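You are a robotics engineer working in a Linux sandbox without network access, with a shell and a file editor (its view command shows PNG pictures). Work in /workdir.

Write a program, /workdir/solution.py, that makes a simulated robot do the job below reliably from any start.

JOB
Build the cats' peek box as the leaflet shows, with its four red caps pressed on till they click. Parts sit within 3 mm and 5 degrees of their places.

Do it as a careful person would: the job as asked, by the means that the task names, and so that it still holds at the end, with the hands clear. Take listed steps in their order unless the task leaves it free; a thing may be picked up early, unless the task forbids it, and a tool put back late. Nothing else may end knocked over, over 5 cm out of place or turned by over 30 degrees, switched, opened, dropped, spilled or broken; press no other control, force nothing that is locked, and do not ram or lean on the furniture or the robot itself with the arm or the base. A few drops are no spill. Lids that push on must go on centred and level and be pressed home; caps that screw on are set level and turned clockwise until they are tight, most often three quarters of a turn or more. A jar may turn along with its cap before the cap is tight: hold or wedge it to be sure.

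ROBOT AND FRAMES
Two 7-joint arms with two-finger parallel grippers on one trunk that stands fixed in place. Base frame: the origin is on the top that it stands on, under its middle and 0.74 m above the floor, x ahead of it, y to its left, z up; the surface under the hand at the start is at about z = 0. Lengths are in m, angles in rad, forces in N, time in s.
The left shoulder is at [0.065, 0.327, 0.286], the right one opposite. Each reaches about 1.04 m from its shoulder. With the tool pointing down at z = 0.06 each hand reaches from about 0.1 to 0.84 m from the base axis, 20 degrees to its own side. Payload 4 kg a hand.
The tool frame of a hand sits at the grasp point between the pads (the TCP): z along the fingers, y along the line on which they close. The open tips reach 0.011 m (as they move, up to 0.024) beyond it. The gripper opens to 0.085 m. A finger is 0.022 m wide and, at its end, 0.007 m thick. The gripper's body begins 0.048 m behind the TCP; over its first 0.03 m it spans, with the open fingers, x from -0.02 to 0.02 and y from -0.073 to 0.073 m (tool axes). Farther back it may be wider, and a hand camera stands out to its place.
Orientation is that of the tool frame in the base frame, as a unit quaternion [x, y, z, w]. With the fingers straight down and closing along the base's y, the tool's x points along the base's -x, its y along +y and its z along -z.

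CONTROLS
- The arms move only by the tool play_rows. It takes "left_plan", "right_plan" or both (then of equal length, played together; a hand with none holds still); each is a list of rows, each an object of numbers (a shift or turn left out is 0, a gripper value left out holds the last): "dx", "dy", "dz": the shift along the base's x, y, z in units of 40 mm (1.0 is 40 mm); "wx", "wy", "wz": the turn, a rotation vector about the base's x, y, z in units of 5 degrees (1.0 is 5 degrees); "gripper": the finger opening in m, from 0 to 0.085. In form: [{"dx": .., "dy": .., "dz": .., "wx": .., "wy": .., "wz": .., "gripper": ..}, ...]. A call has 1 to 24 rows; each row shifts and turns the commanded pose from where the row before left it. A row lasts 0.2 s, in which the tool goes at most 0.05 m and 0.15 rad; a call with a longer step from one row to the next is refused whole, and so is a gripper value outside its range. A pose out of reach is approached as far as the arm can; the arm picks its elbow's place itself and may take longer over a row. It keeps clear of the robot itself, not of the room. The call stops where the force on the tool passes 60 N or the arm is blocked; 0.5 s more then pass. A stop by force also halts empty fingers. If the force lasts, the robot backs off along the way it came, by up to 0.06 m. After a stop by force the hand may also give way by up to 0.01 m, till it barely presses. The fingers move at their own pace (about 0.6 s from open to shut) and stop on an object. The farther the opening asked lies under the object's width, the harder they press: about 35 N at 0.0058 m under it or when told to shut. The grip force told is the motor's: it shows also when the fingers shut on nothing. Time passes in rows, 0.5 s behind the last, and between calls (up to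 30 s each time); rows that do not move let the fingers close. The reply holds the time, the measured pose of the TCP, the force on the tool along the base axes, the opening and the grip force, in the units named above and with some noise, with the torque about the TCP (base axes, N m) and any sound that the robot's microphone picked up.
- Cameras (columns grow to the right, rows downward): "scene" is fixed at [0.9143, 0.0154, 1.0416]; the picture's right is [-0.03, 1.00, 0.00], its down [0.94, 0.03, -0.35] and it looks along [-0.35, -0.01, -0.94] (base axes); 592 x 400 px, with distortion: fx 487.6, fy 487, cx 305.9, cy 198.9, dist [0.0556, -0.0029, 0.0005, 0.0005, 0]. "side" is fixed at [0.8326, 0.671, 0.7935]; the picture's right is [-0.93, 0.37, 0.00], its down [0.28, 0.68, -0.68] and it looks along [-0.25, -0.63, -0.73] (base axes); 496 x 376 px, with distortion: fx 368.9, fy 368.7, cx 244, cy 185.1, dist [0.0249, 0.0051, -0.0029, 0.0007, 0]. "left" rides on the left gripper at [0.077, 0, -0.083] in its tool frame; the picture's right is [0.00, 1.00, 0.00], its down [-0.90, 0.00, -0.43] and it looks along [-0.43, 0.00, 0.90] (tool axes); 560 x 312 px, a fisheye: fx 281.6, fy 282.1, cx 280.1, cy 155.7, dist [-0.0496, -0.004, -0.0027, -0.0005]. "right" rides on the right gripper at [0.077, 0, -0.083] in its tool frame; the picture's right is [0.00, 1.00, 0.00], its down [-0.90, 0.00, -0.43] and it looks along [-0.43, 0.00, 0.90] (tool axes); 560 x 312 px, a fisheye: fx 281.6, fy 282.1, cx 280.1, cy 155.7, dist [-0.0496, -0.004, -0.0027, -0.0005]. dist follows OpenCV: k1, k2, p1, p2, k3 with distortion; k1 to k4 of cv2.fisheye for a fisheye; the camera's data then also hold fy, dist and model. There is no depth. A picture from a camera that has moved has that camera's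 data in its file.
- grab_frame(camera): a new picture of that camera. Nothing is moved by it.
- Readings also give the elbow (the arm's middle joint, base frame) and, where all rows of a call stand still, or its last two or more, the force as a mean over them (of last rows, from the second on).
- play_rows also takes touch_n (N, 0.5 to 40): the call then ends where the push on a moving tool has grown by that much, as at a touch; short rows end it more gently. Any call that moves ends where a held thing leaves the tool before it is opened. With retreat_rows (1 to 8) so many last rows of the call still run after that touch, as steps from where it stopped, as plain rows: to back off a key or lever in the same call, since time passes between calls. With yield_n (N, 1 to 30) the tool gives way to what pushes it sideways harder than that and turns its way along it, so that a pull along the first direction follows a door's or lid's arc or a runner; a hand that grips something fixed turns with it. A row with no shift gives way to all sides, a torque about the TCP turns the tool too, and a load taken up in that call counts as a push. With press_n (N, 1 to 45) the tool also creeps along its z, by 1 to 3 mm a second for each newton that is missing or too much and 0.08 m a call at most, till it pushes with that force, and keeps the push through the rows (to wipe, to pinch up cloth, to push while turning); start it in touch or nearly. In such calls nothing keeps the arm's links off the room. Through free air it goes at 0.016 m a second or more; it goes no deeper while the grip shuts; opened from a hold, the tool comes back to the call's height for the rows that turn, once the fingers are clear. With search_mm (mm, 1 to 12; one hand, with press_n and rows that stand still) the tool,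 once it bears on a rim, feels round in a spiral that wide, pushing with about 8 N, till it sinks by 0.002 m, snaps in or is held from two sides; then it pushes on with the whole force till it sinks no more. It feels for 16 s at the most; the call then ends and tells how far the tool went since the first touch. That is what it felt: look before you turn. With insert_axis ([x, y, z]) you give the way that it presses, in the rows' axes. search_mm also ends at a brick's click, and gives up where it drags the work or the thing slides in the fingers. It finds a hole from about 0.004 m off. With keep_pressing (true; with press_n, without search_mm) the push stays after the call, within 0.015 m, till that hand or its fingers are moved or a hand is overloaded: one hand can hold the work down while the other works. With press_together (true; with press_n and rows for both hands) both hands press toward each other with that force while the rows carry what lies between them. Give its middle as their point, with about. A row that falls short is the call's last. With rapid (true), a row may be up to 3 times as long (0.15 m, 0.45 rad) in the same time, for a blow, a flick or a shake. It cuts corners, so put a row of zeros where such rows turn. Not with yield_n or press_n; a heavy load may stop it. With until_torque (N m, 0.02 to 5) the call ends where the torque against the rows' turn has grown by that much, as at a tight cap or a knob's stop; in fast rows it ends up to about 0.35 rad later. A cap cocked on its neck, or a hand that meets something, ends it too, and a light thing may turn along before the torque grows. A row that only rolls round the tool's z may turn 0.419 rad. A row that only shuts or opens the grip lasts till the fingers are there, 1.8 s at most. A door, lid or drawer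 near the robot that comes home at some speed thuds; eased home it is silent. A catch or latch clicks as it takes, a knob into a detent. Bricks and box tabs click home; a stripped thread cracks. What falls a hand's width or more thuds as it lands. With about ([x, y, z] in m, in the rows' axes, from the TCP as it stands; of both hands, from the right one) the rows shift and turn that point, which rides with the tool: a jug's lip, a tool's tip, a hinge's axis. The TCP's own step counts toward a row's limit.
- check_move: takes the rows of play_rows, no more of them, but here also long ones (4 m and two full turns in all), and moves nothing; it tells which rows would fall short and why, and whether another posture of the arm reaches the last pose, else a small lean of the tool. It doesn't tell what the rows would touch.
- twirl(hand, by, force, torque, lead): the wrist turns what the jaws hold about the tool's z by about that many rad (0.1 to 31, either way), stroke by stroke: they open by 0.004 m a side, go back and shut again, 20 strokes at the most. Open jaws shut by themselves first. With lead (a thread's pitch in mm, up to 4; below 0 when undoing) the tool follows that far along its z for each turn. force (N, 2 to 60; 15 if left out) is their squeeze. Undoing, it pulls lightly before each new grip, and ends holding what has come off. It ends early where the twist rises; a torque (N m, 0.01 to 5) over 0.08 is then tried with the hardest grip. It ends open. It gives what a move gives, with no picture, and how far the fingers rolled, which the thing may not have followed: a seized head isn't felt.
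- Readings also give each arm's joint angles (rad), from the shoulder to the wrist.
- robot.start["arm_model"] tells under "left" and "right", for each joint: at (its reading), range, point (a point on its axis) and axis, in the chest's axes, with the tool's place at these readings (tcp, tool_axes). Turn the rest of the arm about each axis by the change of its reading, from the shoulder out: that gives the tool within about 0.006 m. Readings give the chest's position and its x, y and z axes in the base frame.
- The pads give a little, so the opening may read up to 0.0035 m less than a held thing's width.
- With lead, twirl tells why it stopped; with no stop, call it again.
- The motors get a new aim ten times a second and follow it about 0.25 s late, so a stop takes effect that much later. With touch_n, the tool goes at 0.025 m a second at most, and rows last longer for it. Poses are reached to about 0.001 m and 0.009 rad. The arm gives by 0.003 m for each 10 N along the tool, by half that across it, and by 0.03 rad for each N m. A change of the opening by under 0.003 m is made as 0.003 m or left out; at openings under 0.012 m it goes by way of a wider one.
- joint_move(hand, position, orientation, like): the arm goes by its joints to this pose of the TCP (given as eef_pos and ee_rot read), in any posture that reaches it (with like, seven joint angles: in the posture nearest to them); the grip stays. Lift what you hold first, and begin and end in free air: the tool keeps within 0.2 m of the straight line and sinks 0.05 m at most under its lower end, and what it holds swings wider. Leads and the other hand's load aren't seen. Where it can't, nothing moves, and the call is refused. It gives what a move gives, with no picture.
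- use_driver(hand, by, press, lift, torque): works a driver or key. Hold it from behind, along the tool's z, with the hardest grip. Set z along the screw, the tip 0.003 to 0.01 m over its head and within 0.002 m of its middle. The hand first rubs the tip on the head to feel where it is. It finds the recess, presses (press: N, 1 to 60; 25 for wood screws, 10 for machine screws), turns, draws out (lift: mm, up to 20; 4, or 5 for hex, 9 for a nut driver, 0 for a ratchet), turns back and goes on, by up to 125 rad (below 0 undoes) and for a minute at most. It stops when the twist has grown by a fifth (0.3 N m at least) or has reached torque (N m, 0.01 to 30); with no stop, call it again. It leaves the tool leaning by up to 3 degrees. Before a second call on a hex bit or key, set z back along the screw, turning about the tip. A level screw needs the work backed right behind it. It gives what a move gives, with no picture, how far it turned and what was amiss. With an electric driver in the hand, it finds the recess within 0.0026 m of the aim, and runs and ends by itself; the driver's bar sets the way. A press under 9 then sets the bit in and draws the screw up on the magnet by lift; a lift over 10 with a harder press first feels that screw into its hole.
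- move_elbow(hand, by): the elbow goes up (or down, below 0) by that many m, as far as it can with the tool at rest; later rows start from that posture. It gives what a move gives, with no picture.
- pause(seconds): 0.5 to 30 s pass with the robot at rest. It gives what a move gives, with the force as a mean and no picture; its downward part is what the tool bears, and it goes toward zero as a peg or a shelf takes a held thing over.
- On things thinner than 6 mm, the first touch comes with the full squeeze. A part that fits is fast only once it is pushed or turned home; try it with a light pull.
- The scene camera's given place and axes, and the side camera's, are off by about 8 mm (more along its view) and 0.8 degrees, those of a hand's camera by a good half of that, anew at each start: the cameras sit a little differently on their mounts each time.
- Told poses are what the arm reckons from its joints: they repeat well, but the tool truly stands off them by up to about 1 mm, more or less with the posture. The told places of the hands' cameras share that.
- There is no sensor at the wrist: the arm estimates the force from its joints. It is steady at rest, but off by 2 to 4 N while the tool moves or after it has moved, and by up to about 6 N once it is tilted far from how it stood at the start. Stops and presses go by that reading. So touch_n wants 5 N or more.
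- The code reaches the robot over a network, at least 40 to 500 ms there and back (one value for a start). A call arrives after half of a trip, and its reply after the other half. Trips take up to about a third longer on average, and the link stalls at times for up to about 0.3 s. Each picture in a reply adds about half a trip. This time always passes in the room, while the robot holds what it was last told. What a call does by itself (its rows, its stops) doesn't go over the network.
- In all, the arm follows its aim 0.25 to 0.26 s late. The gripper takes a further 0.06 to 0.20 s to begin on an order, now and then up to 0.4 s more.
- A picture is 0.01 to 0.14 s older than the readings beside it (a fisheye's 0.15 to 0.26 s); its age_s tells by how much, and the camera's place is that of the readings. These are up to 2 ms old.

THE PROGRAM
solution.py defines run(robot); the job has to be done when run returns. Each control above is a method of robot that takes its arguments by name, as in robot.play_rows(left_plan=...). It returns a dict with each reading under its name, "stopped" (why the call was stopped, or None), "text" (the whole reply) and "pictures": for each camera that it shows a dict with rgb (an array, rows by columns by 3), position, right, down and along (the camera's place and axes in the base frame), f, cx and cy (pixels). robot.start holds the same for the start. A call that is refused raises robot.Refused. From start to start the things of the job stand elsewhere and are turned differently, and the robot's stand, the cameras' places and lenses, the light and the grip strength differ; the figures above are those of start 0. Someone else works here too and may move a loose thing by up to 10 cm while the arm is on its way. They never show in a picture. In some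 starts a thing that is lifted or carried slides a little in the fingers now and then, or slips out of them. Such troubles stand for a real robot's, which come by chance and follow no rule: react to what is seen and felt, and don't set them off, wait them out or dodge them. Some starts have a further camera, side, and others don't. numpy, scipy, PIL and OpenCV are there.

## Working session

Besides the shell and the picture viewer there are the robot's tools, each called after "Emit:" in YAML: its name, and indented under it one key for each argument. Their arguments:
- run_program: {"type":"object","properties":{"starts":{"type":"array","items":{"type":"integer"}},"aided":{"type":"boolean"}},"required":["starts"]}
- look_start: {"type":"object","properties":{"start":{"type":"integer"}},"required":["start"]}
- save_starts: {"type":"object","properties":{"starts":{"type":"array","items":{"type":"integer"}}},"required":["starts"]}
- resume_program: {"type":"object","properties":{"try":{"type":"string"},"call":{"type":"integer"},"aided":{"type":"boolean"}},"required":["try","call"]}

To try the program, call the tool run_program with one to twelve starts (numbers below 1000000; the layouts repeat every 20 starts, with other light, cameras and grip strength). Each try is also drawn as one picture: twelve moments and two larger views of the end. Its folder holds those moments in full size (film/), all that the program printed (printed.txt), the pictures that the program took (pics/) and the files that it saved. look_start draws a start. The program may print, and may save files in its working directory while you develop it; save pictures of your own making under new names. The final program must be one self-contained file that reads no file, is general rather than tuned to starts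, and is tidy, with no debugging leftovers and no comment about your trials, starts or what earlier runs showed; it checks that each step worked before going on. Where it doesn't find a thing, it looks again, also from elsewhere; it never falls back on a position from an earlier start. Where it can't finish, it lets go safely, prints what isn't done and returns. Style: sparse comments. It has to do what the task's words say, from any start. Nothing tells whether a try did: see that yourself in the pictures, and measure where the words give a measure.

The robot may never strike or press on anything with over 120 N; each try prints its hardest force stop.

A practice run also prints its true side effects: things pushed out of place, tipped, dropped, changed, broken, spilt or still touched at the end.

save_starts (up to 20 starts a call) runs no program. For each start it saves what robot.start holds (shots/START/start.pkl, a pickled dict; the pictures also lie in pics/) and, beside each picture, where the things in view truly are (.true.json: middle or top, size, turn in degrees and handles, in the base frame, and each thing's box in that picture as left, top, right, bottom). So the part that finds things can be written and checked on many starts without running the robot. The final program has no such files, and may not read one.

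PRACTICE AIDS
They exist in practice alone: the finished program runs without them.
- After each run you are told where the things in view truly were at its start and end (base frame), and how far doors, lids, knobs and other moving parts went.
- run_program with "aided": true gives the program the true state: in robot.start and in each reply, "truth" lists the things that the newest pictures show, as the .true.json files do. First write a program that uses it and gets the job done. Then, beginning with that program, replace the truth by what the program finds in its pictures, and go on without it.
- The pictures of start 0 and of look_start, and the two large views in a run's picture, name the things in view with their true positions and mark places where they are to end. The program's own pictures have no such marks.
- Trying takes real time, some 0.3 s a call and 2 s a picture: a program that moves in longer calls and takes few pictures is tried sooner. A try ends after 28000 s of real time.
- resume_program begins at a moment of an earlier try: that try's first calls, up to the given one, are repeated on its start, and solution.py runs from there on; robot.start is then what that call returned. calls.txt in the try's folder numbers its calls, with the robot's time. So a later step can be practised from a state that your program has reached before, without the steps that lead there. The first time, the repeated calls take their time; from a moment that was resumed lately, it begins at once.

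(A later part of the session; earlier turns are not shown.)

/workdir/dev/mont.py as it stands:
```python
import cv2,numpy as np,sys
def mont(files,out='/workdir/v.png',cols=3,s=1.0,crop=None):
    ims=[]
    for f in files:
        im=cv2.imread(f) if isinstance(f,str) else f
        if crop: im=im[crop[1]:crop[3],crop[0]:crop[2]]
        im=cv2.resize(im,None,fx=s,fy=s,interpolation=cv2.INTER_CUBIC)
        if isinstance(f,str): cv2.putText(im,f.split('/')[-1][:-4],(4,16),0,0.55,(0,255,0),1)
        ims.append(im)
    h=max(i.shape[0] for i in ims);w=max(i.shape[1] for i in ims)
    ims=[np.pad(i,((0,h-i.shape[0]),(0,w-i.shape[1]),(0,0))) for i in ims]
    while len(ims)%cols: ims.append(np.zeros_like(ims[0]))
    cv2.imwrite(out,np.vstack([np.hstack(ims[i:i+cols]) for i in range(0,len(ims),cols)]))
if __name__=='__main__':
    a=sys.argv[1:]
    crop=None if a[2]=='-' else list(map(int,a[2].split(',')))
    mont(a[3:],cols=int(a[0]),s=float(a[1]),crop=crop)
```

Emit:
run_program:
  starts: [0,116]

```text
start 0: the program ran to its end; ended at 117 s after 69 calls; force stops 0; side effects: none; picture: runs/010_start0/film.png
truly, at the start (base frame, m): corner post middle [0.635, -0.305, 0.053], turned -180.0 degrees; corner post middle [0.635, -0.239, 0.053], turned 90.0 degrees; corner post middle [0.612, -0.367, 0.042], turned -70.0 degrees; corner post middle [0.635, -0.107, 0.053], turned -180.0 degrees; long wall middle [0.455, 0.355, 0.038], turned 90.0 degrees; short wall middle [0.555, 0.355, 0.039], turned 90.0 degrees; long wall middle [0.405, 0.355, 0.038], turned 90.0 degrees; short wall middle [0.505, 0.355, 0.039], turned 90.0 degrees; long divider middle [0.655, 0.355, 0.04], turned 90.0 degrees; short divider middle [0.605, 0.355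, 0.041], turned 90.0 degrees; peek box lid middle [0.465, -0.205, 0.033], turned 90.0 degrees; post cap middle [0.648, -0.01, 0.02], turned 90.0 degrees; post cap middle [0.648, 0.05, 0.02], turned 90.0 degrees; post cap middle [0.648, 0.11, 0.02], turned 90.0 degrees; post cap middle [0.648, 0.17, 0.02], turned 90.0 degrees; peek box floor middle [0.5, 0.08, 0.018], turned 90.0 degrees
truly, at the end (base frame, m): corner post middle [0.635, -0.305, 0.053], turned -180.0 degrees; corner post middle [0.635, -0.239, 0.053], turned 90.0 degrees; corner post middle [0.612, -0.367, 0.042], turned -70.0 degrees; corner post middle [0.635, -0.107, 0.053], turned -180.0 degrees; long wall middle [0.455, 0.355, 0.038], turned 90.0 degrees; short wall middle [0.555, 0.355, 0.039], turned 90.0 degrees; long wall middle [0.405, 0.355, 0.038], turned 90.0 degrees; short wall middle [0.505, 0.355, 0.039], turned 90.0 degrees; long divider middle [0.655, 0.355, 0.04], turned 90.0 degrees; short divider middle [0.605, 0.355, 0.041], turned 90.0 degrees; peek box lid middle [0.465, -0.205, 0.033], turned 90.0 degrees; post cap middle [0.648, -0.01, 0.02], turned 90.0 degrees; post cap middle [0.648, 0.05, 0.02], turned 90.0 degrees; post cap middle [0.648, 0.11, 0.02], turned 90.0 degrees; post cap middle [0.648, 0.17, 0.02], turned 90.0 degrees; peek box floor middle [0.5, 0.08, 0.018], turned 90.0 degrees

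start 116: the program ran to its end; ended at 87 s after 69 calls; force stops 0; side effects: none; picture: runs/010_start116/film.png
truly, at the start (base frame, m): corner post middle [0.553, -0.274, 0.042], turned -101.0 degrees; corner post middle [0.599, -0.315, 0.013], turned 152.0 degrees; corner post middle [0.635, -0.073, 0.053], turned 0.0 degrees; corner post middle [0.595, -0.024, 0.052], turned -168.0 degrees; long wall middle [0.455, 0.455, 0.038], turned 90.0 degrees; short wall middle [0.555, 0.455, 0.039], turned 90.0 degrees; long wall middle [0.405, 0.455, 0.038], turned 90.0 degrees; short wall middle [0.505, 0.455, 0.039], turned 90.0 degrees; long divider middle [0.655, 0.455, 0.04], turned 90.0 degrees; short divider middle [0.605, 0.455, 0.041], turned 90.0 degrees; peek box lid middle [0.465, -0.105, 0.033], turned 90.0 degrees; post cap middle [0.511, 0.347, 0.02], turned -29.0 degrees; post cap middle [0.648, 0.15, 0.02], turned 90.0 degrees; post cap middle [0.648, 0.21, 0.02], turned 90.0 degrees; post cap middle [0.648, 0.27, 0.02], turned 90.0 degrees; peek box floor middle [0.5, 0.18, 0.018], turned 90.0 degrees
truly, at the end (base frame, m): corner post middle [0.553, -0.274, 0.042], turned -101.0 degrees; corner post middle [0.599, -0.315, 0.013], turned 152.0 degrees; corner post middle [0.635, -0.073, 0.053], turned 0.0 degrees; corner post middle [0.595, -0.024, 0.052], turned -168.0 degrees; long wall middle [0.455, 0.455, 0.038], turned 90.0 degrees; short wall middle [0.555, 0.455, 0.039], turned 90.0 degrees; long wall middle [0.405, 0.455, 0.038], turned 90.0 degrees; short wall middle [0.505, 0.455, 0.039], turned 90.0 degrees; long divider middle [0.655, 0.455, 0.04], turned 90.0 degrees; short divider middle [0.605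, 0.455, 0.041], turned 90.0 degrees; peek box lid middle [0.465, -0.105, 0.033], turned 90.0 degrees; post cap middle [0.511, 0.347, 0.02], turned -29.0 degrees; post cap middle [0.648, 0.15, 0.02], turned 90.0 degrees; post cap middle [0.648, 0.21, 0.02], turned 90.0 degrees; post cap middle [0.648, 0.27, 0.02], turned 90.0 degrees; peek box floor middle [0.5, 0.18, 0.018], turned 90.0 degrees
```

```bash
cd /workdir && cut -c1-330 runs/010_start0/log.txt; head -4 runs/010_start116/log.txt | cut -c1-300; python3 dev/mont.py 3 1 - $(ls runs/010_start0/pics/*.png | grep -v /000)
```

```text
left [2.129, -0.609, 1.244, 1.77, 0.572, 1.588, 2.201]
repose  None [ 0.1   0.6  -0.2   0.    0.   -0.16] [-0.134, 0.312, -0.272, 1.587, 0.087, 1.253, 1.421] 6.7
right [-0.051, 0.34, -0.672, 1.583, 0.22, 1.295, 2.489]
repose  None [-0.1  -0.3  -0.2   0.16  0.   -0.  ] [-0.145, 0.312, -0.284, 1.588, 0.087, 1.253, 1.417] 10.8
(array(0.44), np.float64(0.9418765354622486), np.float64(-2.5509360588972028)) (array(0.51), np.float64(0.9297405217443708), np.float64(-0.34459011767316156)) 0.010500000000000047
left [0.48 0.05 0.2 ] every row is in reach None [ 0.   -1.9  -0.5  -0.18  0.24  0.27] [0.312, 0.531, 0.236, 1.878, -1.136, 1.04, -2.491] [-1.0, -0.4, 1.9] 21.4
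right [ 0.53 -0.05  0.3 ] every row is in reach None [-0.4   0.15  0.25 -0.23  0.12  0.3 ] [-0.033, 0.49, -0.239, 1.545, -0.754, 1.103, 0.182] [0.8, -1.5, -3.8] 26.2
right [ 0.53 -0.01  0.26] every row is in reach None [-0.9  -0.27  0.47 -0.23  0.08  0.41] [0.042, 0.559, -0.262, 1.588, -0.784, 0.958, 0.204] [0.8, -3.5, -2.4] 28.4
right [0.53 0.01 0.24] every row is in reach None [-0.9   0.01  0.89 -0.23  0.08  0.41] [0.079, 0.599, -0.274, 1.599, -0.801, 0.89, 0.215] [1.0, -3.3, -1.4] 30.4
right [0.53 0.02 0.23] every row is in reach None [-0.2  -0.19  0.69 -0.23  0.08  0.41] [0.098, 0.62, -0.281, 1.6, -0.81, 0.857, 0.22] [1.1, -1.7, -1.9] 32.2
right [0.53 0.03 0.22] every row is in reach None [-0.8  -0.1   0.3  -0.23  0.08  0.41] [0.115, 0.642, -0.286, 1.604, -0.819, 0.822, 0.227] [-0.4, -1.4, -2.5] 34.0
right [0.53 0.03 0.22] every row is in reach None [-0.7  -0.3   0.4  -0.23  0.12  0.3 ] [0.115, 0.641, -0.286, 1.604, -0.819, 0.822, 0.227] [-0.2, -1.4, -2.5] 38.2
left [0.48 0.05 0.2 ] every row is in reach None [-0.1  -2.   -0.2  -0.18  0.09  0.21] [0.312, 0.529, 0.236, 1.878, -1.138, 1.04, -2.489] [-0.8, -0.4, 2.0] 40.3
left [0.48 0.12 0.27] every row is in reach None [ 0.1  -1.71  0.49 -0.18  0.09  0.21] [0.202, 0.407, 0.309, 1.801, -0.974, 1.253, -2.585] [-1.5, 0.5, -0.2] 42.5
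right [ 0.53 -0.04  0.29] every row is in reach None [-0.4  -0.89  0.79 -0.23  0.02  0.26] [-0.014, 0.511, -0.253, 1.562, -0.759, 1.052, 0.187] [2.1, -1.8, -4.0] 44.7
(array(0.45), np.float64(1.5978246412188746), np.float64(2.878045220042988)) (array(0.45), np.float64(1.5383661424640982), np.float64(1.8358388201338303)) 0.011499999999999986
right [ 0.5  -0.12  0.2 ] every row is in reach None [ 0.6  -1.4  -0.2   0.   -0.   -0.16] [-0.29, 1.04, -0.105, 1.82, -1.321, 1.552, -1.869] [1.4, -4.8, -5.4] 52.0
left [0.5  0.07 0.2 ] every row is in reach None [ 0.3  -3.2  -1.4  -0.    0.23  0.  ] [-0.386, 1.1, -0.429, 1.84, -1.293, 1.253, 2.813] [-1.6, 0.5, 0.7] 62.5
right [ 0.5  -0.03  0.2 ] every row is in reach None [-0.2  -1.   -0.6   0.   -0.   -0.16] [-0.133, 1.04, -0.169, 1.857, -1.491, 1.442, -1.831] [2.9, -4.7, -5.5] 65.1
right [0.5 0.  0.2] every row is in reach None [ 0.3  -1.   -0.5   0.   -0.   -0.16] [-0.084, 1.045, -0.197, 1.852, -1.546, 1.401, -1.824] [2.8, -5.2, -4.6] 67.3
right [0.5  0.02 0.2 ] every row is in reach None [ 0.3  -1.4  -0.5   0.   -0.   -0.16] [-0.059, 1.047, -0.211, 1.848, -1.574, 1.382, -1.82] [2.8, -4.8, -4.6] 69.1
right [0.5  0.03 0.2 ] every row is in reach None [-0.1  -0.9  -0.4   0.   -0.   -0.16] [-0.033, 1.051, -0.225, 1.845, -1.602, 1.363, -1.819] [2.2, -5.9, -6.9] 70.8
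right [ 0.5  -0.12  0.2 ] every row is in reach None [ 0.6  -1.7  -0.3   0.   -0.   -0.16] [-0.291, 1.04, -0.105, 1.82, -1.321, 1.552, -1.868] [0.4, -2.5, -7.0] 74.6
left [0.5  0.3  0.25] every row is in reach None [ 0.1  -3.9  -1.5  -0.08 -0.08  0.32] [0.134, 0.365, 0.086, 1.6, -0.035, 1.176, 1.525] [-0.4, -1.5, 0.5] 79.3
right [ 0.5  -0.3   0.25] every row is in reach None [ 0.2  -1.2   1.2  -0.32  0.16  0.4 ] [-0.216, 0.4, -0.407, 1.578, 0.171, 1.201, 1.353] [-1.8, 0.7, 0.8] 89.8
elbow  [ 0.   -4.   -1.8  -0.08 -0.08  0.32] [0.133, 0.365, 0.084, 1.6, -0.035, 1.176, 1.525] 91.1
elbow  [ 0.3  -1.3   1.4  -0.32  0.16  0.16] [-0.216, 0.4, -0.407, 1.578, 0.171, 1.201, 1.351] 92.3
left [0.5  0.1  0.15] every row is in reach None [ 0.2  -3.5  -2.   -0.08 -0.08  0.32] [0.513, 0.599, 0.045, 1.566, -0.031, 0.976, 1.108] [-1.5, -0.2, 0.2] 95.2
(0.3, 0, 0) [ 0.3  0.  -0. ] [ 0.2  -3.1  -1.8  -0.08 -0.08  0.32]
(0.3, 0, 0) [ 0.6  0.  -0. ] [ 0.2  -3.1  -1.9  -0.08 -0.08  0.32]
(0.3, 0, 0) [ 0.9  0.  -0. ] [ 0.7  -3.2  -1.9  -0.08 -0.08  0.32]
(0.3, 0, 0) [ 1.2  0.  -0. ] [ 0.7  -3.3  -1.7  -0.08 -0.08  0.32]
(-0.5, 0, 0) [ 0.7  0.  -0. ] [ 0.7  -3.3  -1.7  -0.08 -0.08  0.32]
(-0.5, 0, 0) [ 0.2  0.  -0. ] [ 0.7  -3.3  -1.7  -0.08 -0.08  0.32]
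(-0.5, 0, 0) [-0.3  0.  -0. ] [-0.3  -3.3  -1.7  -0.08 -0.08  0.32]
(0, 0.4, 0) [-0.3  0.4 -0. ] [-0.3  -3.3  -1.8  -0.08 -0.08  0.32]
(0, 0.4, 0) [-0.3  0.8 -0. ] [-0.3  -2.2  -1.9  -0.08 -0.08  0.32]
(0, 0.4, 0) [-0.3  1.2 -0. ] [-0.4  -2.2  -1.9  -0.08 -0.08  0.32]
(0, -0.6, 0) [-0.3  0.6 -0. ] [-0.4  -2.2  -1.9  -0.08 -0.08  0.32]
(0, -0.6, 0) [-0.3 -0.  -0. ] [-0.2  -3.2  -2.1  -0.08 -0.08  0.32]
(0, 0, -3) [-0.3 -0.  -3. ] [-0.5  -3.2  -5.2  -0.08 -0.08  0.32]
(0, 0, -3) [-0.3 -0.  -6. ] [-0.4  -3.4  -8.2  -0.08 -0.08  0.32]
(0, 0, -3) [-0.3 -0.  -9. ] [  0.1   -3.4  -11.2   -0.08  -0.08   0.32]
(0, 0, -3) [ -0.3  -0.  -12. ] [ -0.1   -3.8  -13.3   -0.08  -0.08   0.32]
left [-0.955, 0.576, -1.492, 1.702, 0.581, 1.415, 2.52]
repose  None [ 0.2   0.3  -0.3  -0.16  0.   -0.16] [-0.147, 0.314, -0.286, 1.588, 0.087, 1.253, 1.421] 4.0
right [-0.709, 0.63, -1.157, 1.588, 0.59, 1.316, 2.611]
repose  None [-0.1  -0.2   0.4  -0.    0.16 -0.16] [-0.145, 0.314, -0.288, 1.583, 0.093, 1.26, 1.408] 8.2
```

View /workdir/v.png

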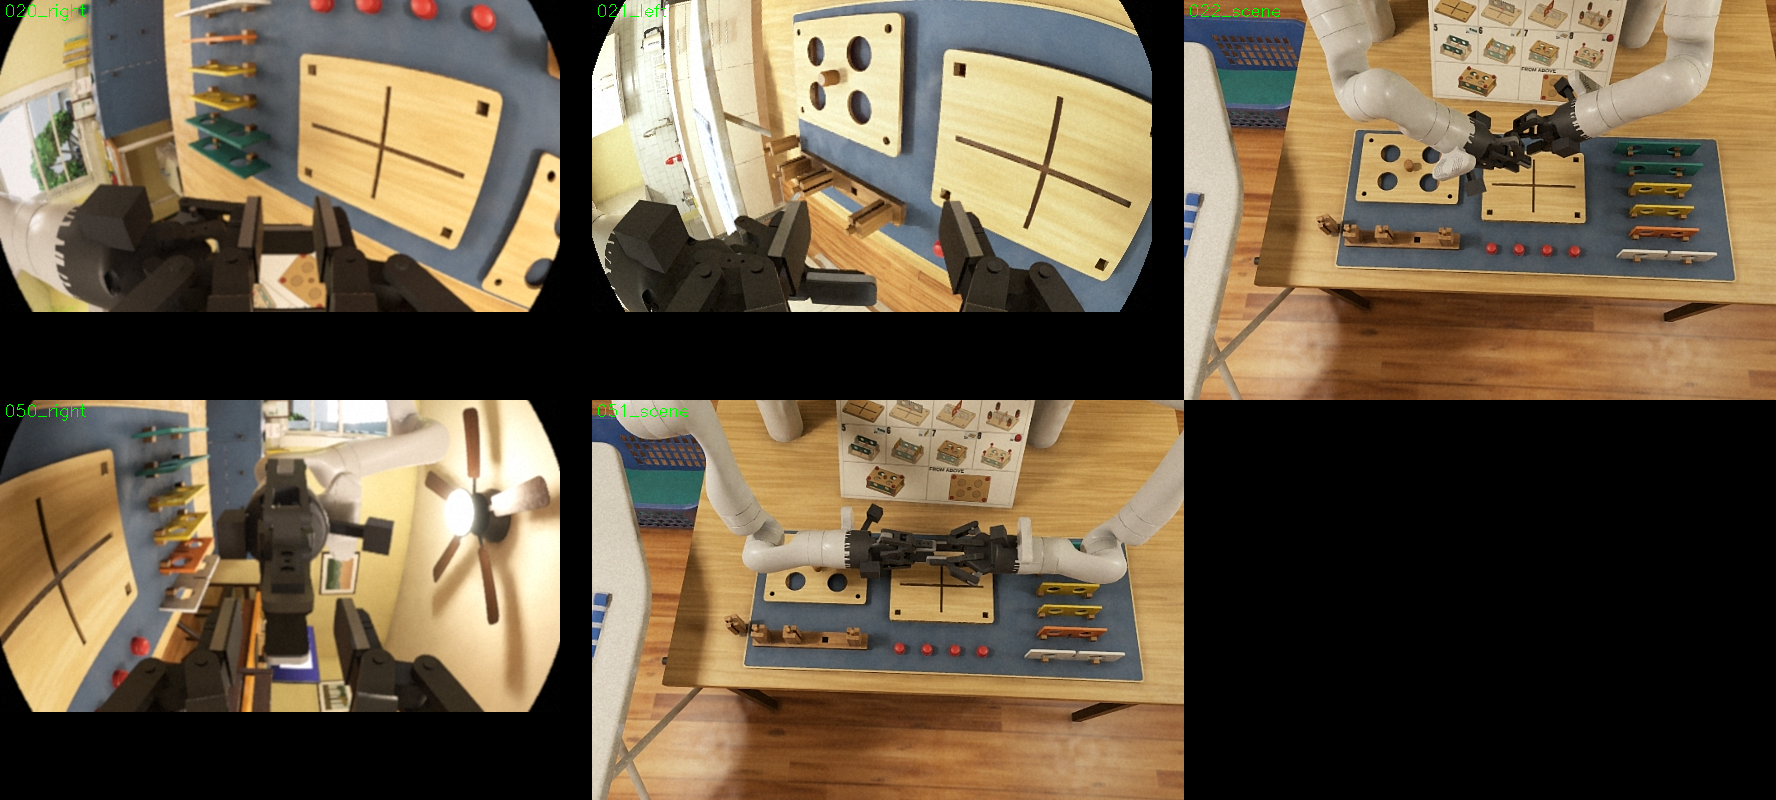

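```bash
cd /workdir && ls -la . src dev && wc -l src/*.py
```

```text
.:
total 9976
drwxr-xr-x  8 agent agent    4096 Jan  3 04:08 .
drwxr-xr-x 22 root  root     4096 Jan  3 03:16 ..
-rw-r--r--  1 agent agent   24158 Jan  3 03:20 all.txt
drwxr-xr-x  2 agent agent    4096 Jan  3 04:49 dev
-rw-r--r--  1 agent agent       0 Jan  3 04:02 log.txt
-rw-r--r--  1 agent agent 3568338 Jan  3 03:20 m0.png
-rw-r--r--  1 agent agent 3613108 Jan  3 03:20 m1.png
drwxr-xr-x  2 agent agent    4096 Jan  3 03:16 pics
drwxr-xr-x 29 agent agent    4096 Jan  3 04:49 runs
drwxr-xr-x 22 agent agent    4096 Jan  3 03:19 shots
-rw-r--r--  1 agent agent   44736 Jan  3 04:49 solution.py
drwxr-xr-x  2 agent agent    4096 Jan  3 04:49 src
drwxr-xr-x  3 agent agent    4096 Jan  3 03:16 start0
-rw-r--r--  1 agent agent     663 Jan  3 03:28 t.py
-rw-r--r--  1 agent agent 1684522 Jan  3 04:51 v.png
-rw-r--r--  1 agent agent 1227567 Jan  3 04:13 v2.png

dev:
total 148
drwxr-xr-x 2 agent agent  4096 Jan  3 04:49 .
drwxr-xr-x 8 agent agent  4096 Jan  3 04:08 ..
-rw-r--r-- 1 agent agent  2908 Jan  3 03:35 base.py
-rw-r--r-- 1 agent agent  1206 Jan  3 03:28 cam0.py
-rw-r--r-- 1 agent agent  1940 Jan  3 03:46 e1.py
-rw-r--r-- 1 agent agent  4429 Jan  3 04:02 e2.py
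-rw-r--r-- 1 agent agent  2799 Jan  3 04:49 e3.py
-rw-r--r-- 1 agent agent 71860 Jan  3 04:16 gt.pkl
-rw-r--r-- 1 agent agent  3131 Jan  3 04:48 lib.py
-rw-r--r-- 1 agent agent   869 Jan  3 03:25 mont.py
-rw-r--r-- 1 agent agent  1718 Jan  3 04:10 t1.py
-rw-r--r-- 1 agent agent  1358 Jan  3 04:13 t2.py
-rw-r--r-- 1 agent agent  2785 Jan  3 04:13 t3.py
-rw-r--r-- 1 agent agent  1731 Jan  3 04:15 t4.py
-rw-r--r-- 1 agent agent  2119 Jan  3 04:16 t5.py
-rw-r--r-- 1 agent agent  1569 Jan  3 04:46 t6.py
-rw-r--r-- 1 agent agent   691 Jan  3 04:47 t7.py
-rw-r--r-- 1 agent agent   584 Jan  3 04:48 t8.py
-rw-r--r-- 1 agent agent   430 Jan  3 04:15 truthworld.py

src:
total 56
drwxr-xr-x 2 agent agent  4096 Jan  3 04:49 .
drwxr-xr-x 8 agent agent  4096 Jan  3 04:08 ..
-rw-r--r-- 1 agent agent  6987 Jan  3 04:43 a_geom.py
-rw-r--r-- 1 agent agent  7420 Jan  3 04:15 b_shapes.py
-rw-r--r-- 1 agent agent 11761 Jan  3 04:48 c_vision.py
-rw-r--r-- 1 agent agent  9676 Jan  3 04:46 d_search.py
-rw-r--r-- 1 agent agent  6093 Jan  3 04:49 e_arm.py
  188 src/a_geom.py
  135 src/b_shapes.py
  232 src/c_vision.py
  201 src/d_search.py
  131 src/e_arm.py
  887 total
```

```bash
cd /workdir && cat src/a_geom.py src/b_shapes.py
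```

```text
"""Builds the cats' peek box: dividers, posts, walls, lid and caps, in the leaflet's order."""
import itertools
import math

import cv2
import numpy as np
from scipy import ndimage
from scipy.spatial.transform import Rotation

MM = 0.001
EX, EY, EZ = np.eye(3)
DOWN = np.diag([-1.0, 1.0, -1.0])


# ---------------------------------------------------------------- geometry

def unit(v):
    v = np.asarray(v, float)
    return v / (np.linalg.norm(v, axis=-1, keepdims=True) + 1e-12)


def rot(vec):
    return Rotation.from_rotvec(vec).as_matrix()


def rotvec(R):
    return Rotation.from_matrix(R).as_rotvec()


def turn(axis, degrees):
    return rot(np.radians(degrees) * np.asarray(axis, float))


def pose(p=(0, 0, 0), R=None):
    T = np.eye(4)
    T[:3, 3] = p
    if R is not None:
        T[:3, :3] = R
    return T


def flat(x, y, z, yaw=0.0):
    return pose((x, y, z), turn(EZ, yaw))


def inv(T):
    out = np.zeros_like(T)
    out[..., :3, :3] = np.swapaxes(T[..., :3, :3], -1, -2)
    out[..., :3, 3] = -np.einsum('...ji,...j->...i', T[..., :3, :3], T[..., :3, 3])
    out[..., 3, 3] = 1
    return out


def apply(T, points):
    return points @ np.swapaxes(T[..., :3, :3], -1, -2) + T[..., None, :3, 3]


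def shifted(T, by):
    T = T.copy()
    T[..., :3, 3] += by
    return T


def nudged(T, twist):
    """Shifts T and turns it about its own origin, both in base axes."""
    return pose(T[:3, 3] + twist[:3], rot(twist[3:]) @ T[:3, :3])


def offset(T, ref):
    return np.r_[T[:3, 3] - ref[:3, 3], rotvec(T[:3, :3] @ ref[:3, :3].T)]


def apart(T, ref):
    d = offset(T, ref)
    return np.linalg.norm(d[:3]), math.degrees(np.linalg.norm(d[3:]))


def swing(a, b):
    """The least rotation that takes direction a to direction b."""
    axis = np.cross(a, b)
    if np.linalg.norm(axis) < 1e-9:
        axis = np.cross(a, [0.3, 0.5, 0.8]) * 1e-9
    return rot(axis / np.linalg.norm(axis) * math.atan2(np.linalg.norm(axis), np.dot(a, b)))


def lean_and_yaw(R):
    lean = swing(-EZ, R[:, 2])
    level = lean.T @ R @ DOWN
    return rotvec(lean), math.atan2(level[1, 0], level[0, 0])


def tool_pose(p, yaw=0.0, lean=(0, 0, 0)):
    return pose(p, rot(lean) @ turn(EZ, yaw) @ DOWN)


class Boxes:
    """A set of oriented boxes: poses (..., n, 4, 4) and half sizes (n, 3)."""

    def __init__(self, poses, half):
        self.poses, self.half = np.asarray(poses, float), np.asarray(half, float)

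    @staticmethod
    def spans(*spans):
        lo, hi = np.array(spans, float)[:, 0::2] * MM, np.array(spans, float)[:, 1::2] * MM
        return Boxes([pose(c) for c in (lo + hi) / 2], abs(hi - lo) / 2)

    @staticmethod
    def join(sets):
        sets = list(sets)
        return Boxes(np.concatenate([s.poses for s in sets], -3), np.concatenate([s.half for s in sets]))

    def at(self, T):
        return Boxes(T[..., None, :, :] @ self.poses, self.half)

    def pick(self, which):
        return Boxes(self.poses[..., which, :, :], self.half[which])

    def corners(self):
        signs = np.array(list(itertools.product((-1, 1), repeat=3)))
        return apply(self.poses, signs * self.half[:, None])

    def distance(self, points):
        """Signed distance of each point to the nearest box."""
        best = np.full(points.shape[:-1], np.inf)
        for T, half in zip(self.poses, self.half):
            d = abs((points - T[:3, 3]) @ T[:3, :3]) - half
            best = np.minimum(best, np.linalg.norm(np.maximum(d, 0), axis=-1) + np.minimum(d.max(-1), 0))
        return best

    def hides(self, eye, points, slack):
        """Whether a box lies on the sight line to each point, more than slack before it."""
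        rays = points - eye
        length = np.linalg.norm(rays, axis=-1)
        R = self.poses[:, :3, :3]
        start = np.einsum('nji,nj->ni', R, eye - self.poses[:, :3, 3])[:, None]
        way = (rays / length[:, None]) @ R + 1e-12
        a, b = (-self.half[:, None] - start) / way, (self.half[:, None] - start) / way
        near, far = np.minimum(a, b).max(-1), np.maximum(a, b).min(-1)
        return ((near < far) & (near > 0) & (near < length - slack)).any(0)

    def gap(self, other, limit=0.03):
        """Least separation from the boxes of other (below 0: overlap), for each leading index."""
        poses = self.poses.reshape(-1, len(self.half), 4, 4)
        best = np.full(len(poses), limit)
        local = np.einsum('bji,kabj->kabi', other.poses[:, :3, :3],
                          poses[:, :, None, :3, 3] - other.poses[:, :3, 3])
        rough = np.linalg.norm(np.maximum(abs(local) - other.half, 0), axis=-1)
        k, a, b = np.nonzero(rough - np.linalg.norm(self.half, axis=1)[:, None] < limit)
        t, ha, hb = local[k, a, b], self.half[a], other.half[b]
        R = np.swapaxes(other.poses[b, :3, :3], 1, 2) @ poses[k, a, :3, :3]
        A = abs(R)
        gap = np.maximum((abs(t) - hb - np.einsum('nij,nj->ni', A, ha)).max(1),
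                         (abs(np.einsum('nij,ni->nj', R, t)) - ha - np.einsum('nij,ni->nj', A, hb)).max(1))
        for i, j in itertools.product(range(3), repeat=2):
            i1, i2, j1, j2 = (i + 1) % 3, (i + 2) % 3, (j + 1) % 3, (j + 2) % 3
            size = np.hypot(R[:, i1, j], R[:, i2, j])
            d = (abs(t[:, i2] * R[:, i1, j] - t[:, i1] * R[:, i2, j]) - hb[:, i1] * A[:, i2, j]
                 - hb[:, i2] * A[:, i1, j] - ha[:, j1] * A[:, i, j2] - ha[:, j2] * A[:, i, j1])
            gap = np.where(size > 0.05, np.maximum(gap, d / (size + 1e-9)), gap)
        np.minimum.at(best, k, gap)
        return best.reshape(self.poses.shape[:-3])



class Relief:
    """The height of a set of boxes over the table, spread sideways by a margin."""

    CELL, CORNER, CELLS = 0.003, np.array([-0.2, -1.2]), np.array([450, 800])

    def __init__(self, boxes, margin=0.0):
        self.heights = np.zeros(self.CELLS, np.float32)
        for T, half, corners in zip(boxes.poses, boxes.half + (self.CELL / 4), boxes.corners()):
            (i0, j0), (i1, j1) = self.index(corners.min(0) - self.CELL), self.index(corners.max(0) + self.CELL)
            grid = np.stack(np.meshgrid(np.arange(i0, i1 + 1), np.arange(j0, j1 + 1), indexing='ij'), -1)
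            start = (grid * self.CELL + self.CORNER - T[:2, 3]) @ T[:2, :3]
            a, b = ((side * half - start) / (T[2, :3] + 1e-9) for side in (-1, 1))
            bottom, top = np.minimum(a, b).max(-1), np.maximum(a, b).min(-1)
            patch = self.heights[i0:i1 + 1, j0:j1 + 1]
            np.maximum(patch, np.where(bottom < top, top + T[2, 3] - self.CELL / 4, 0), out=patch)
        size = 2 * round(margin / self.CELL) + 1
        self.heights = cv2.dilate(self.heights, cv2.getStructuringElement(cv2.MORPH_ELLIPSE, (size, size)))

    def index(self, points):
        return np.clip(np.round((points[..., :2] - self.CORNER) / self.CELL).astype(int), 0, self.CELLS - 1)

    def at(self, points):
        index = self.index(points)
        return self.heights[index[..., 0], index[..., 1]]


# ---------------------------------------------------------------- shapes

HOLLOW, RIDGE, SMOOTH = range(3)


class Shape:
    """A part in mm: boxes less cuts, one turned piece about z, round holes; with the edges that it shows."""

    def __init__(self, solid=(), cuts=(), turned=(), holes=(), corner=0, step=3.0, colour=None, turns=()):
        self.colour, self.step = colour, step * MM
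        self.profile = np.array(turned, float).reshape(-1, 2) * MM
        rod = [(max(r for r, _ in turned), turned[0][1], turned[-1][1])] if turned else []
        self.core, self.hull = (Boxes.spans(*solid, *[square(0, 0, r * k, z0, z1) for r, z0, z1 in rod])
                                for k in (0.65, 1.0))
        self.cuts = Boxes.spans(*cuts) if cuts else None
        corners = self.hull.corners().reshape(-1, 3)
        self.lo, self.hi = corners.min(0), corners.max(0)
        self.middle = (self.lo + self.hi) / 2
        self.radius = np.linalg.norm(self.hi - self.middle)
        self.alike = [pose(self.middle - R @ self.middle, R) for R in (np.eye(3), *turns)]
        rows = [row for span in (*solid, *cuts) for row in self.straight_edges(span)]
        run = unit(np.diff(self.profile, axis=0))
        self.slopes = np.c_[run[:, 1], -run[:, 0]]
        for i, (r, z) in enumerate(self.profile):
            below = self.slopes[i - 1] if i else np.array([0, 1 if solid else -1])
            above = self.slopes[i] if i < len(run) else np.array([0, 1])
            kind = HOLLOW if solid and not i else SMOOTH if below @ above > 0.9 else RIDGE
            rows += self.round_edges(z * EZ, EZ, r, below, above, kind)
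        for centre, up, r in holes:
            rows += self.round_edges(np.array(centre) * MM, up, r * MM, (0, 1), (-1, 0), RIDGE)
        rows = np.array(rows)
        rows = rows[(abs(rows[:, :2] - self.middle[:2]) < (self.hi - self.middle)[:2] - corner * MM + 1e-6).any(1)]
        self.points, self.along, self.kind = rows[:, :3], rows[:, 3:6], rows[:, 12]
        self.normals = rows[:, 6:12].reshape(-1, 2, 3)
        self.filling = self.fill(holes)

    def inside(self, points):
        full = self.core.distance(points) < 0
        return full & (self.cuts.distance(points) > 0) if self.cuts else full

    def fill(self, holes):
        points = np.random.default_rng(0).uniform(self.lo, self.hi, (3000, 3))
        keep = self.core.distance(points) < 0
        for centre, up, r in holes if self.hull.half[0].min() < 4 * MM else ():
            keep &= np.linalg.norm(np.cross(points - np.array(centre) * MM, up), axis=1) > r * MM
        return points[keep][:24]

    def straight_edges(self, span):
        ends = np.sort(np.reshape(span, (3, 2)), 1) * MM
        sides = np.array([(1, 1), (1, -1), (-1, 1), (-1, -1)])
        for a, i, j in itertools.product(range(3), (0, 1), (0, 1)):
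            u, v, w = np.roll(np.eye(3), -a, 0)
            at = spaced(*ends[a], self.step)
            points = at[:, None] * u + ends[(a + 1) % 3, i] * v + ends[(a + 2) % 3, j] * w
            for p, full in zip(points, self.inside(points[:, None] + sides @ [v, w] * 0.1 * MM)):
                if full.sum() in (1, 3):
                    s = -sides[full][0] if full.sum() == 1 else sides[~full][0]
                    yield np.r_[p, u, s[0] * v, s[1] * w, RIDGE if full.sum() == 1 else HOLLOW]

    def round_edges(self, centre, up, r, first, second, kind):
        angles = spaced(0, 2 * math.pi, min(0.55, self.step / r))
        radial = np.c_[np.cos(angles), np.sin(angles), 0 * angles] @ swing(EZ, up).T
        return [np.r_[centre + r * n, np.cross(up, n), first @ np.array([n, up]), second @ np.array([n, up]), kind]
                for n in radial]

    def facing(self, eye, which=slice(None)):
        """Which edge points an eye (..., 3) in the part's own axes could see."""
        rays = unit(eye[..., None, :] - self.points[which])
        count = (np.einsum('nkj,...nj->...nk', self.normals[which], rays) > 0.02).sum(-1)
        kind = self.kind[which]
        return np.where(kind == HOLLOW, count == 2, np.where(kind == RIDGE, count > 0, count == 1))

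    def edges(self, eye):
        """Points and directions of the edges and outlines that face an eye."""
        seen = self.facing(eye)
        points, along = [self.points[seen]], [self.along[seen]]
        for a, b, n in zip(self.profile, self.profile[1:], self.slopes):
            cosine = (n @ a - n[1] * eye[2]) / (n[0] * math.hypot(eye[0], eye[1]) + 1e-12)
            for sign in (-1, 1) if abs(cosine) < 0.9 else ():
                angle = math.atan2(eye[1], eye[0]) + sign * math.acos(cosine)
                plane = np.array([(math.cos(angle), math.sin(angle), 0), EZ])
                at = spaced(0, 1, self.step / np.linalg.norm(b - a))[:, None]
                points.append((a + at * (b - a)) @ plane)
                along.append(unit(b - a) @ plane + 0 * at)
        return np.concatenate(points), np.concatenate(along)


def spaced(start, end, step):
    count = max(1, round((end - start) / step))
    return start + (np.arange(count) + 0.5) / count * (end - start)


def mirrored(x, y):
    return [(sx * x, sy * y) for sx, sy in ((1, 1), (-1, 1), (-1, -1), (1, -1))]


def square(x, y, half, z0, z1):
    return x - half, x + half, y - half, y + half, z0, z1


def panel(length, height, peek_at, peek_radius, colour, notch=None):
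    holes = [((x, y, height / 2), unit((0, y, 0)), peek_radius) for x, y in mirrored(peek_at, 2.5)]
    return Shape([(-length / 2, length / 2, -2.5, 2.5, 0, height)], [(-2.9, 2.9, -2.5, 2.5, *notch)] if notch else (),
                 holes=holes, colour=colour, turns=[turn(axis, 180) for axis in ([EZ] if notch else [EZ, EX, EY])])


CORNERS = mirrored(97, 67)
FLOOR = Shape([(-115, 115, -85, 85, 0, 16)],
              [square(x, y, 6.25, 4, 16) for x, y in CORNERS]
              + [(-94.2, 94.2, -2.75, 2.75, 12, 16), (-2.75, 2.75, -64.2, 64.2, 12, 16)],
              corner=7, step=4, colour='pale', turns=[turn(EZ, 180)])
LID = Shape([(-115, 115, -85, 85, 0, 6)], turned=[(10.8, 6), (10.8, 28.5), (9.8, 30)],
            holes=[((x, y, z), up, r) for places, r in ((CORNERS, 5.3), (mirrored(48, 35), 22.8))
                   for x, y in places for z, up in ((6, EZ), (0, -EZ))],
            corner=7, step=4, colour='pale', turns=[turn(EZ, 180)])
POST = Shape([square(0, 0, 12.9, 11, 68), square(0, 0, 5.9, 0, 11)],
             [(5.5, 12.9, -2.75, 2.75, 11, 68), (-2.75, 2.75, 5.5, 12.9, 11, 68)],
             turned=[(4.8, 68), (4.8, 82), (3.6, 84)], step=2.5, colour='brown')
CAP = Shape(turned=[(11.9, 0), (11.9, 10), (11.2, 15.5), (9.4, 20)], holes=[((0, 0, 0), -EZ, 5.2)],
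            step=2.5, colour='red')
LONG_DIVIDER = panel(188, 61, 48, 18, 'white', (30.5, 61))
SHORT_DIVIDER = panel(128, 61, 34, 17, 'orange', (0, 30.5))
LONG_WALL = panel(181, 57, 45, 18, 'green')
SHORT_WALL = panel(121, 57, 28, 15, 'yellow')

MAT_TOP = 10 * MM
HOLDERS = [(x, 279) for x in range(-125, 126, 50)]
RACK = [(105, -282 + 66 * k) for k in (-1.5, -0.5, 0.5, 1.5)]
BOARD = Shape([(-166, 166, -421, 421, 0, 10), (87, 123, -407, -157, 10, 22)]
              + [(-140, 10, y - 5, y + 5, 10, 18) for y in (-349, -211)]
              + [(x + sx * 0.26, x + sx, y + sy - 5.7, y + sy + 5.7, 10, 25)
                 for x, y in HOLDERS for sx, sy in mirrored(11, 53)],
              [square(x, y, 6.2, 11, 22) for x, y in RACK], corner=12, step=6, colour='blue')
```

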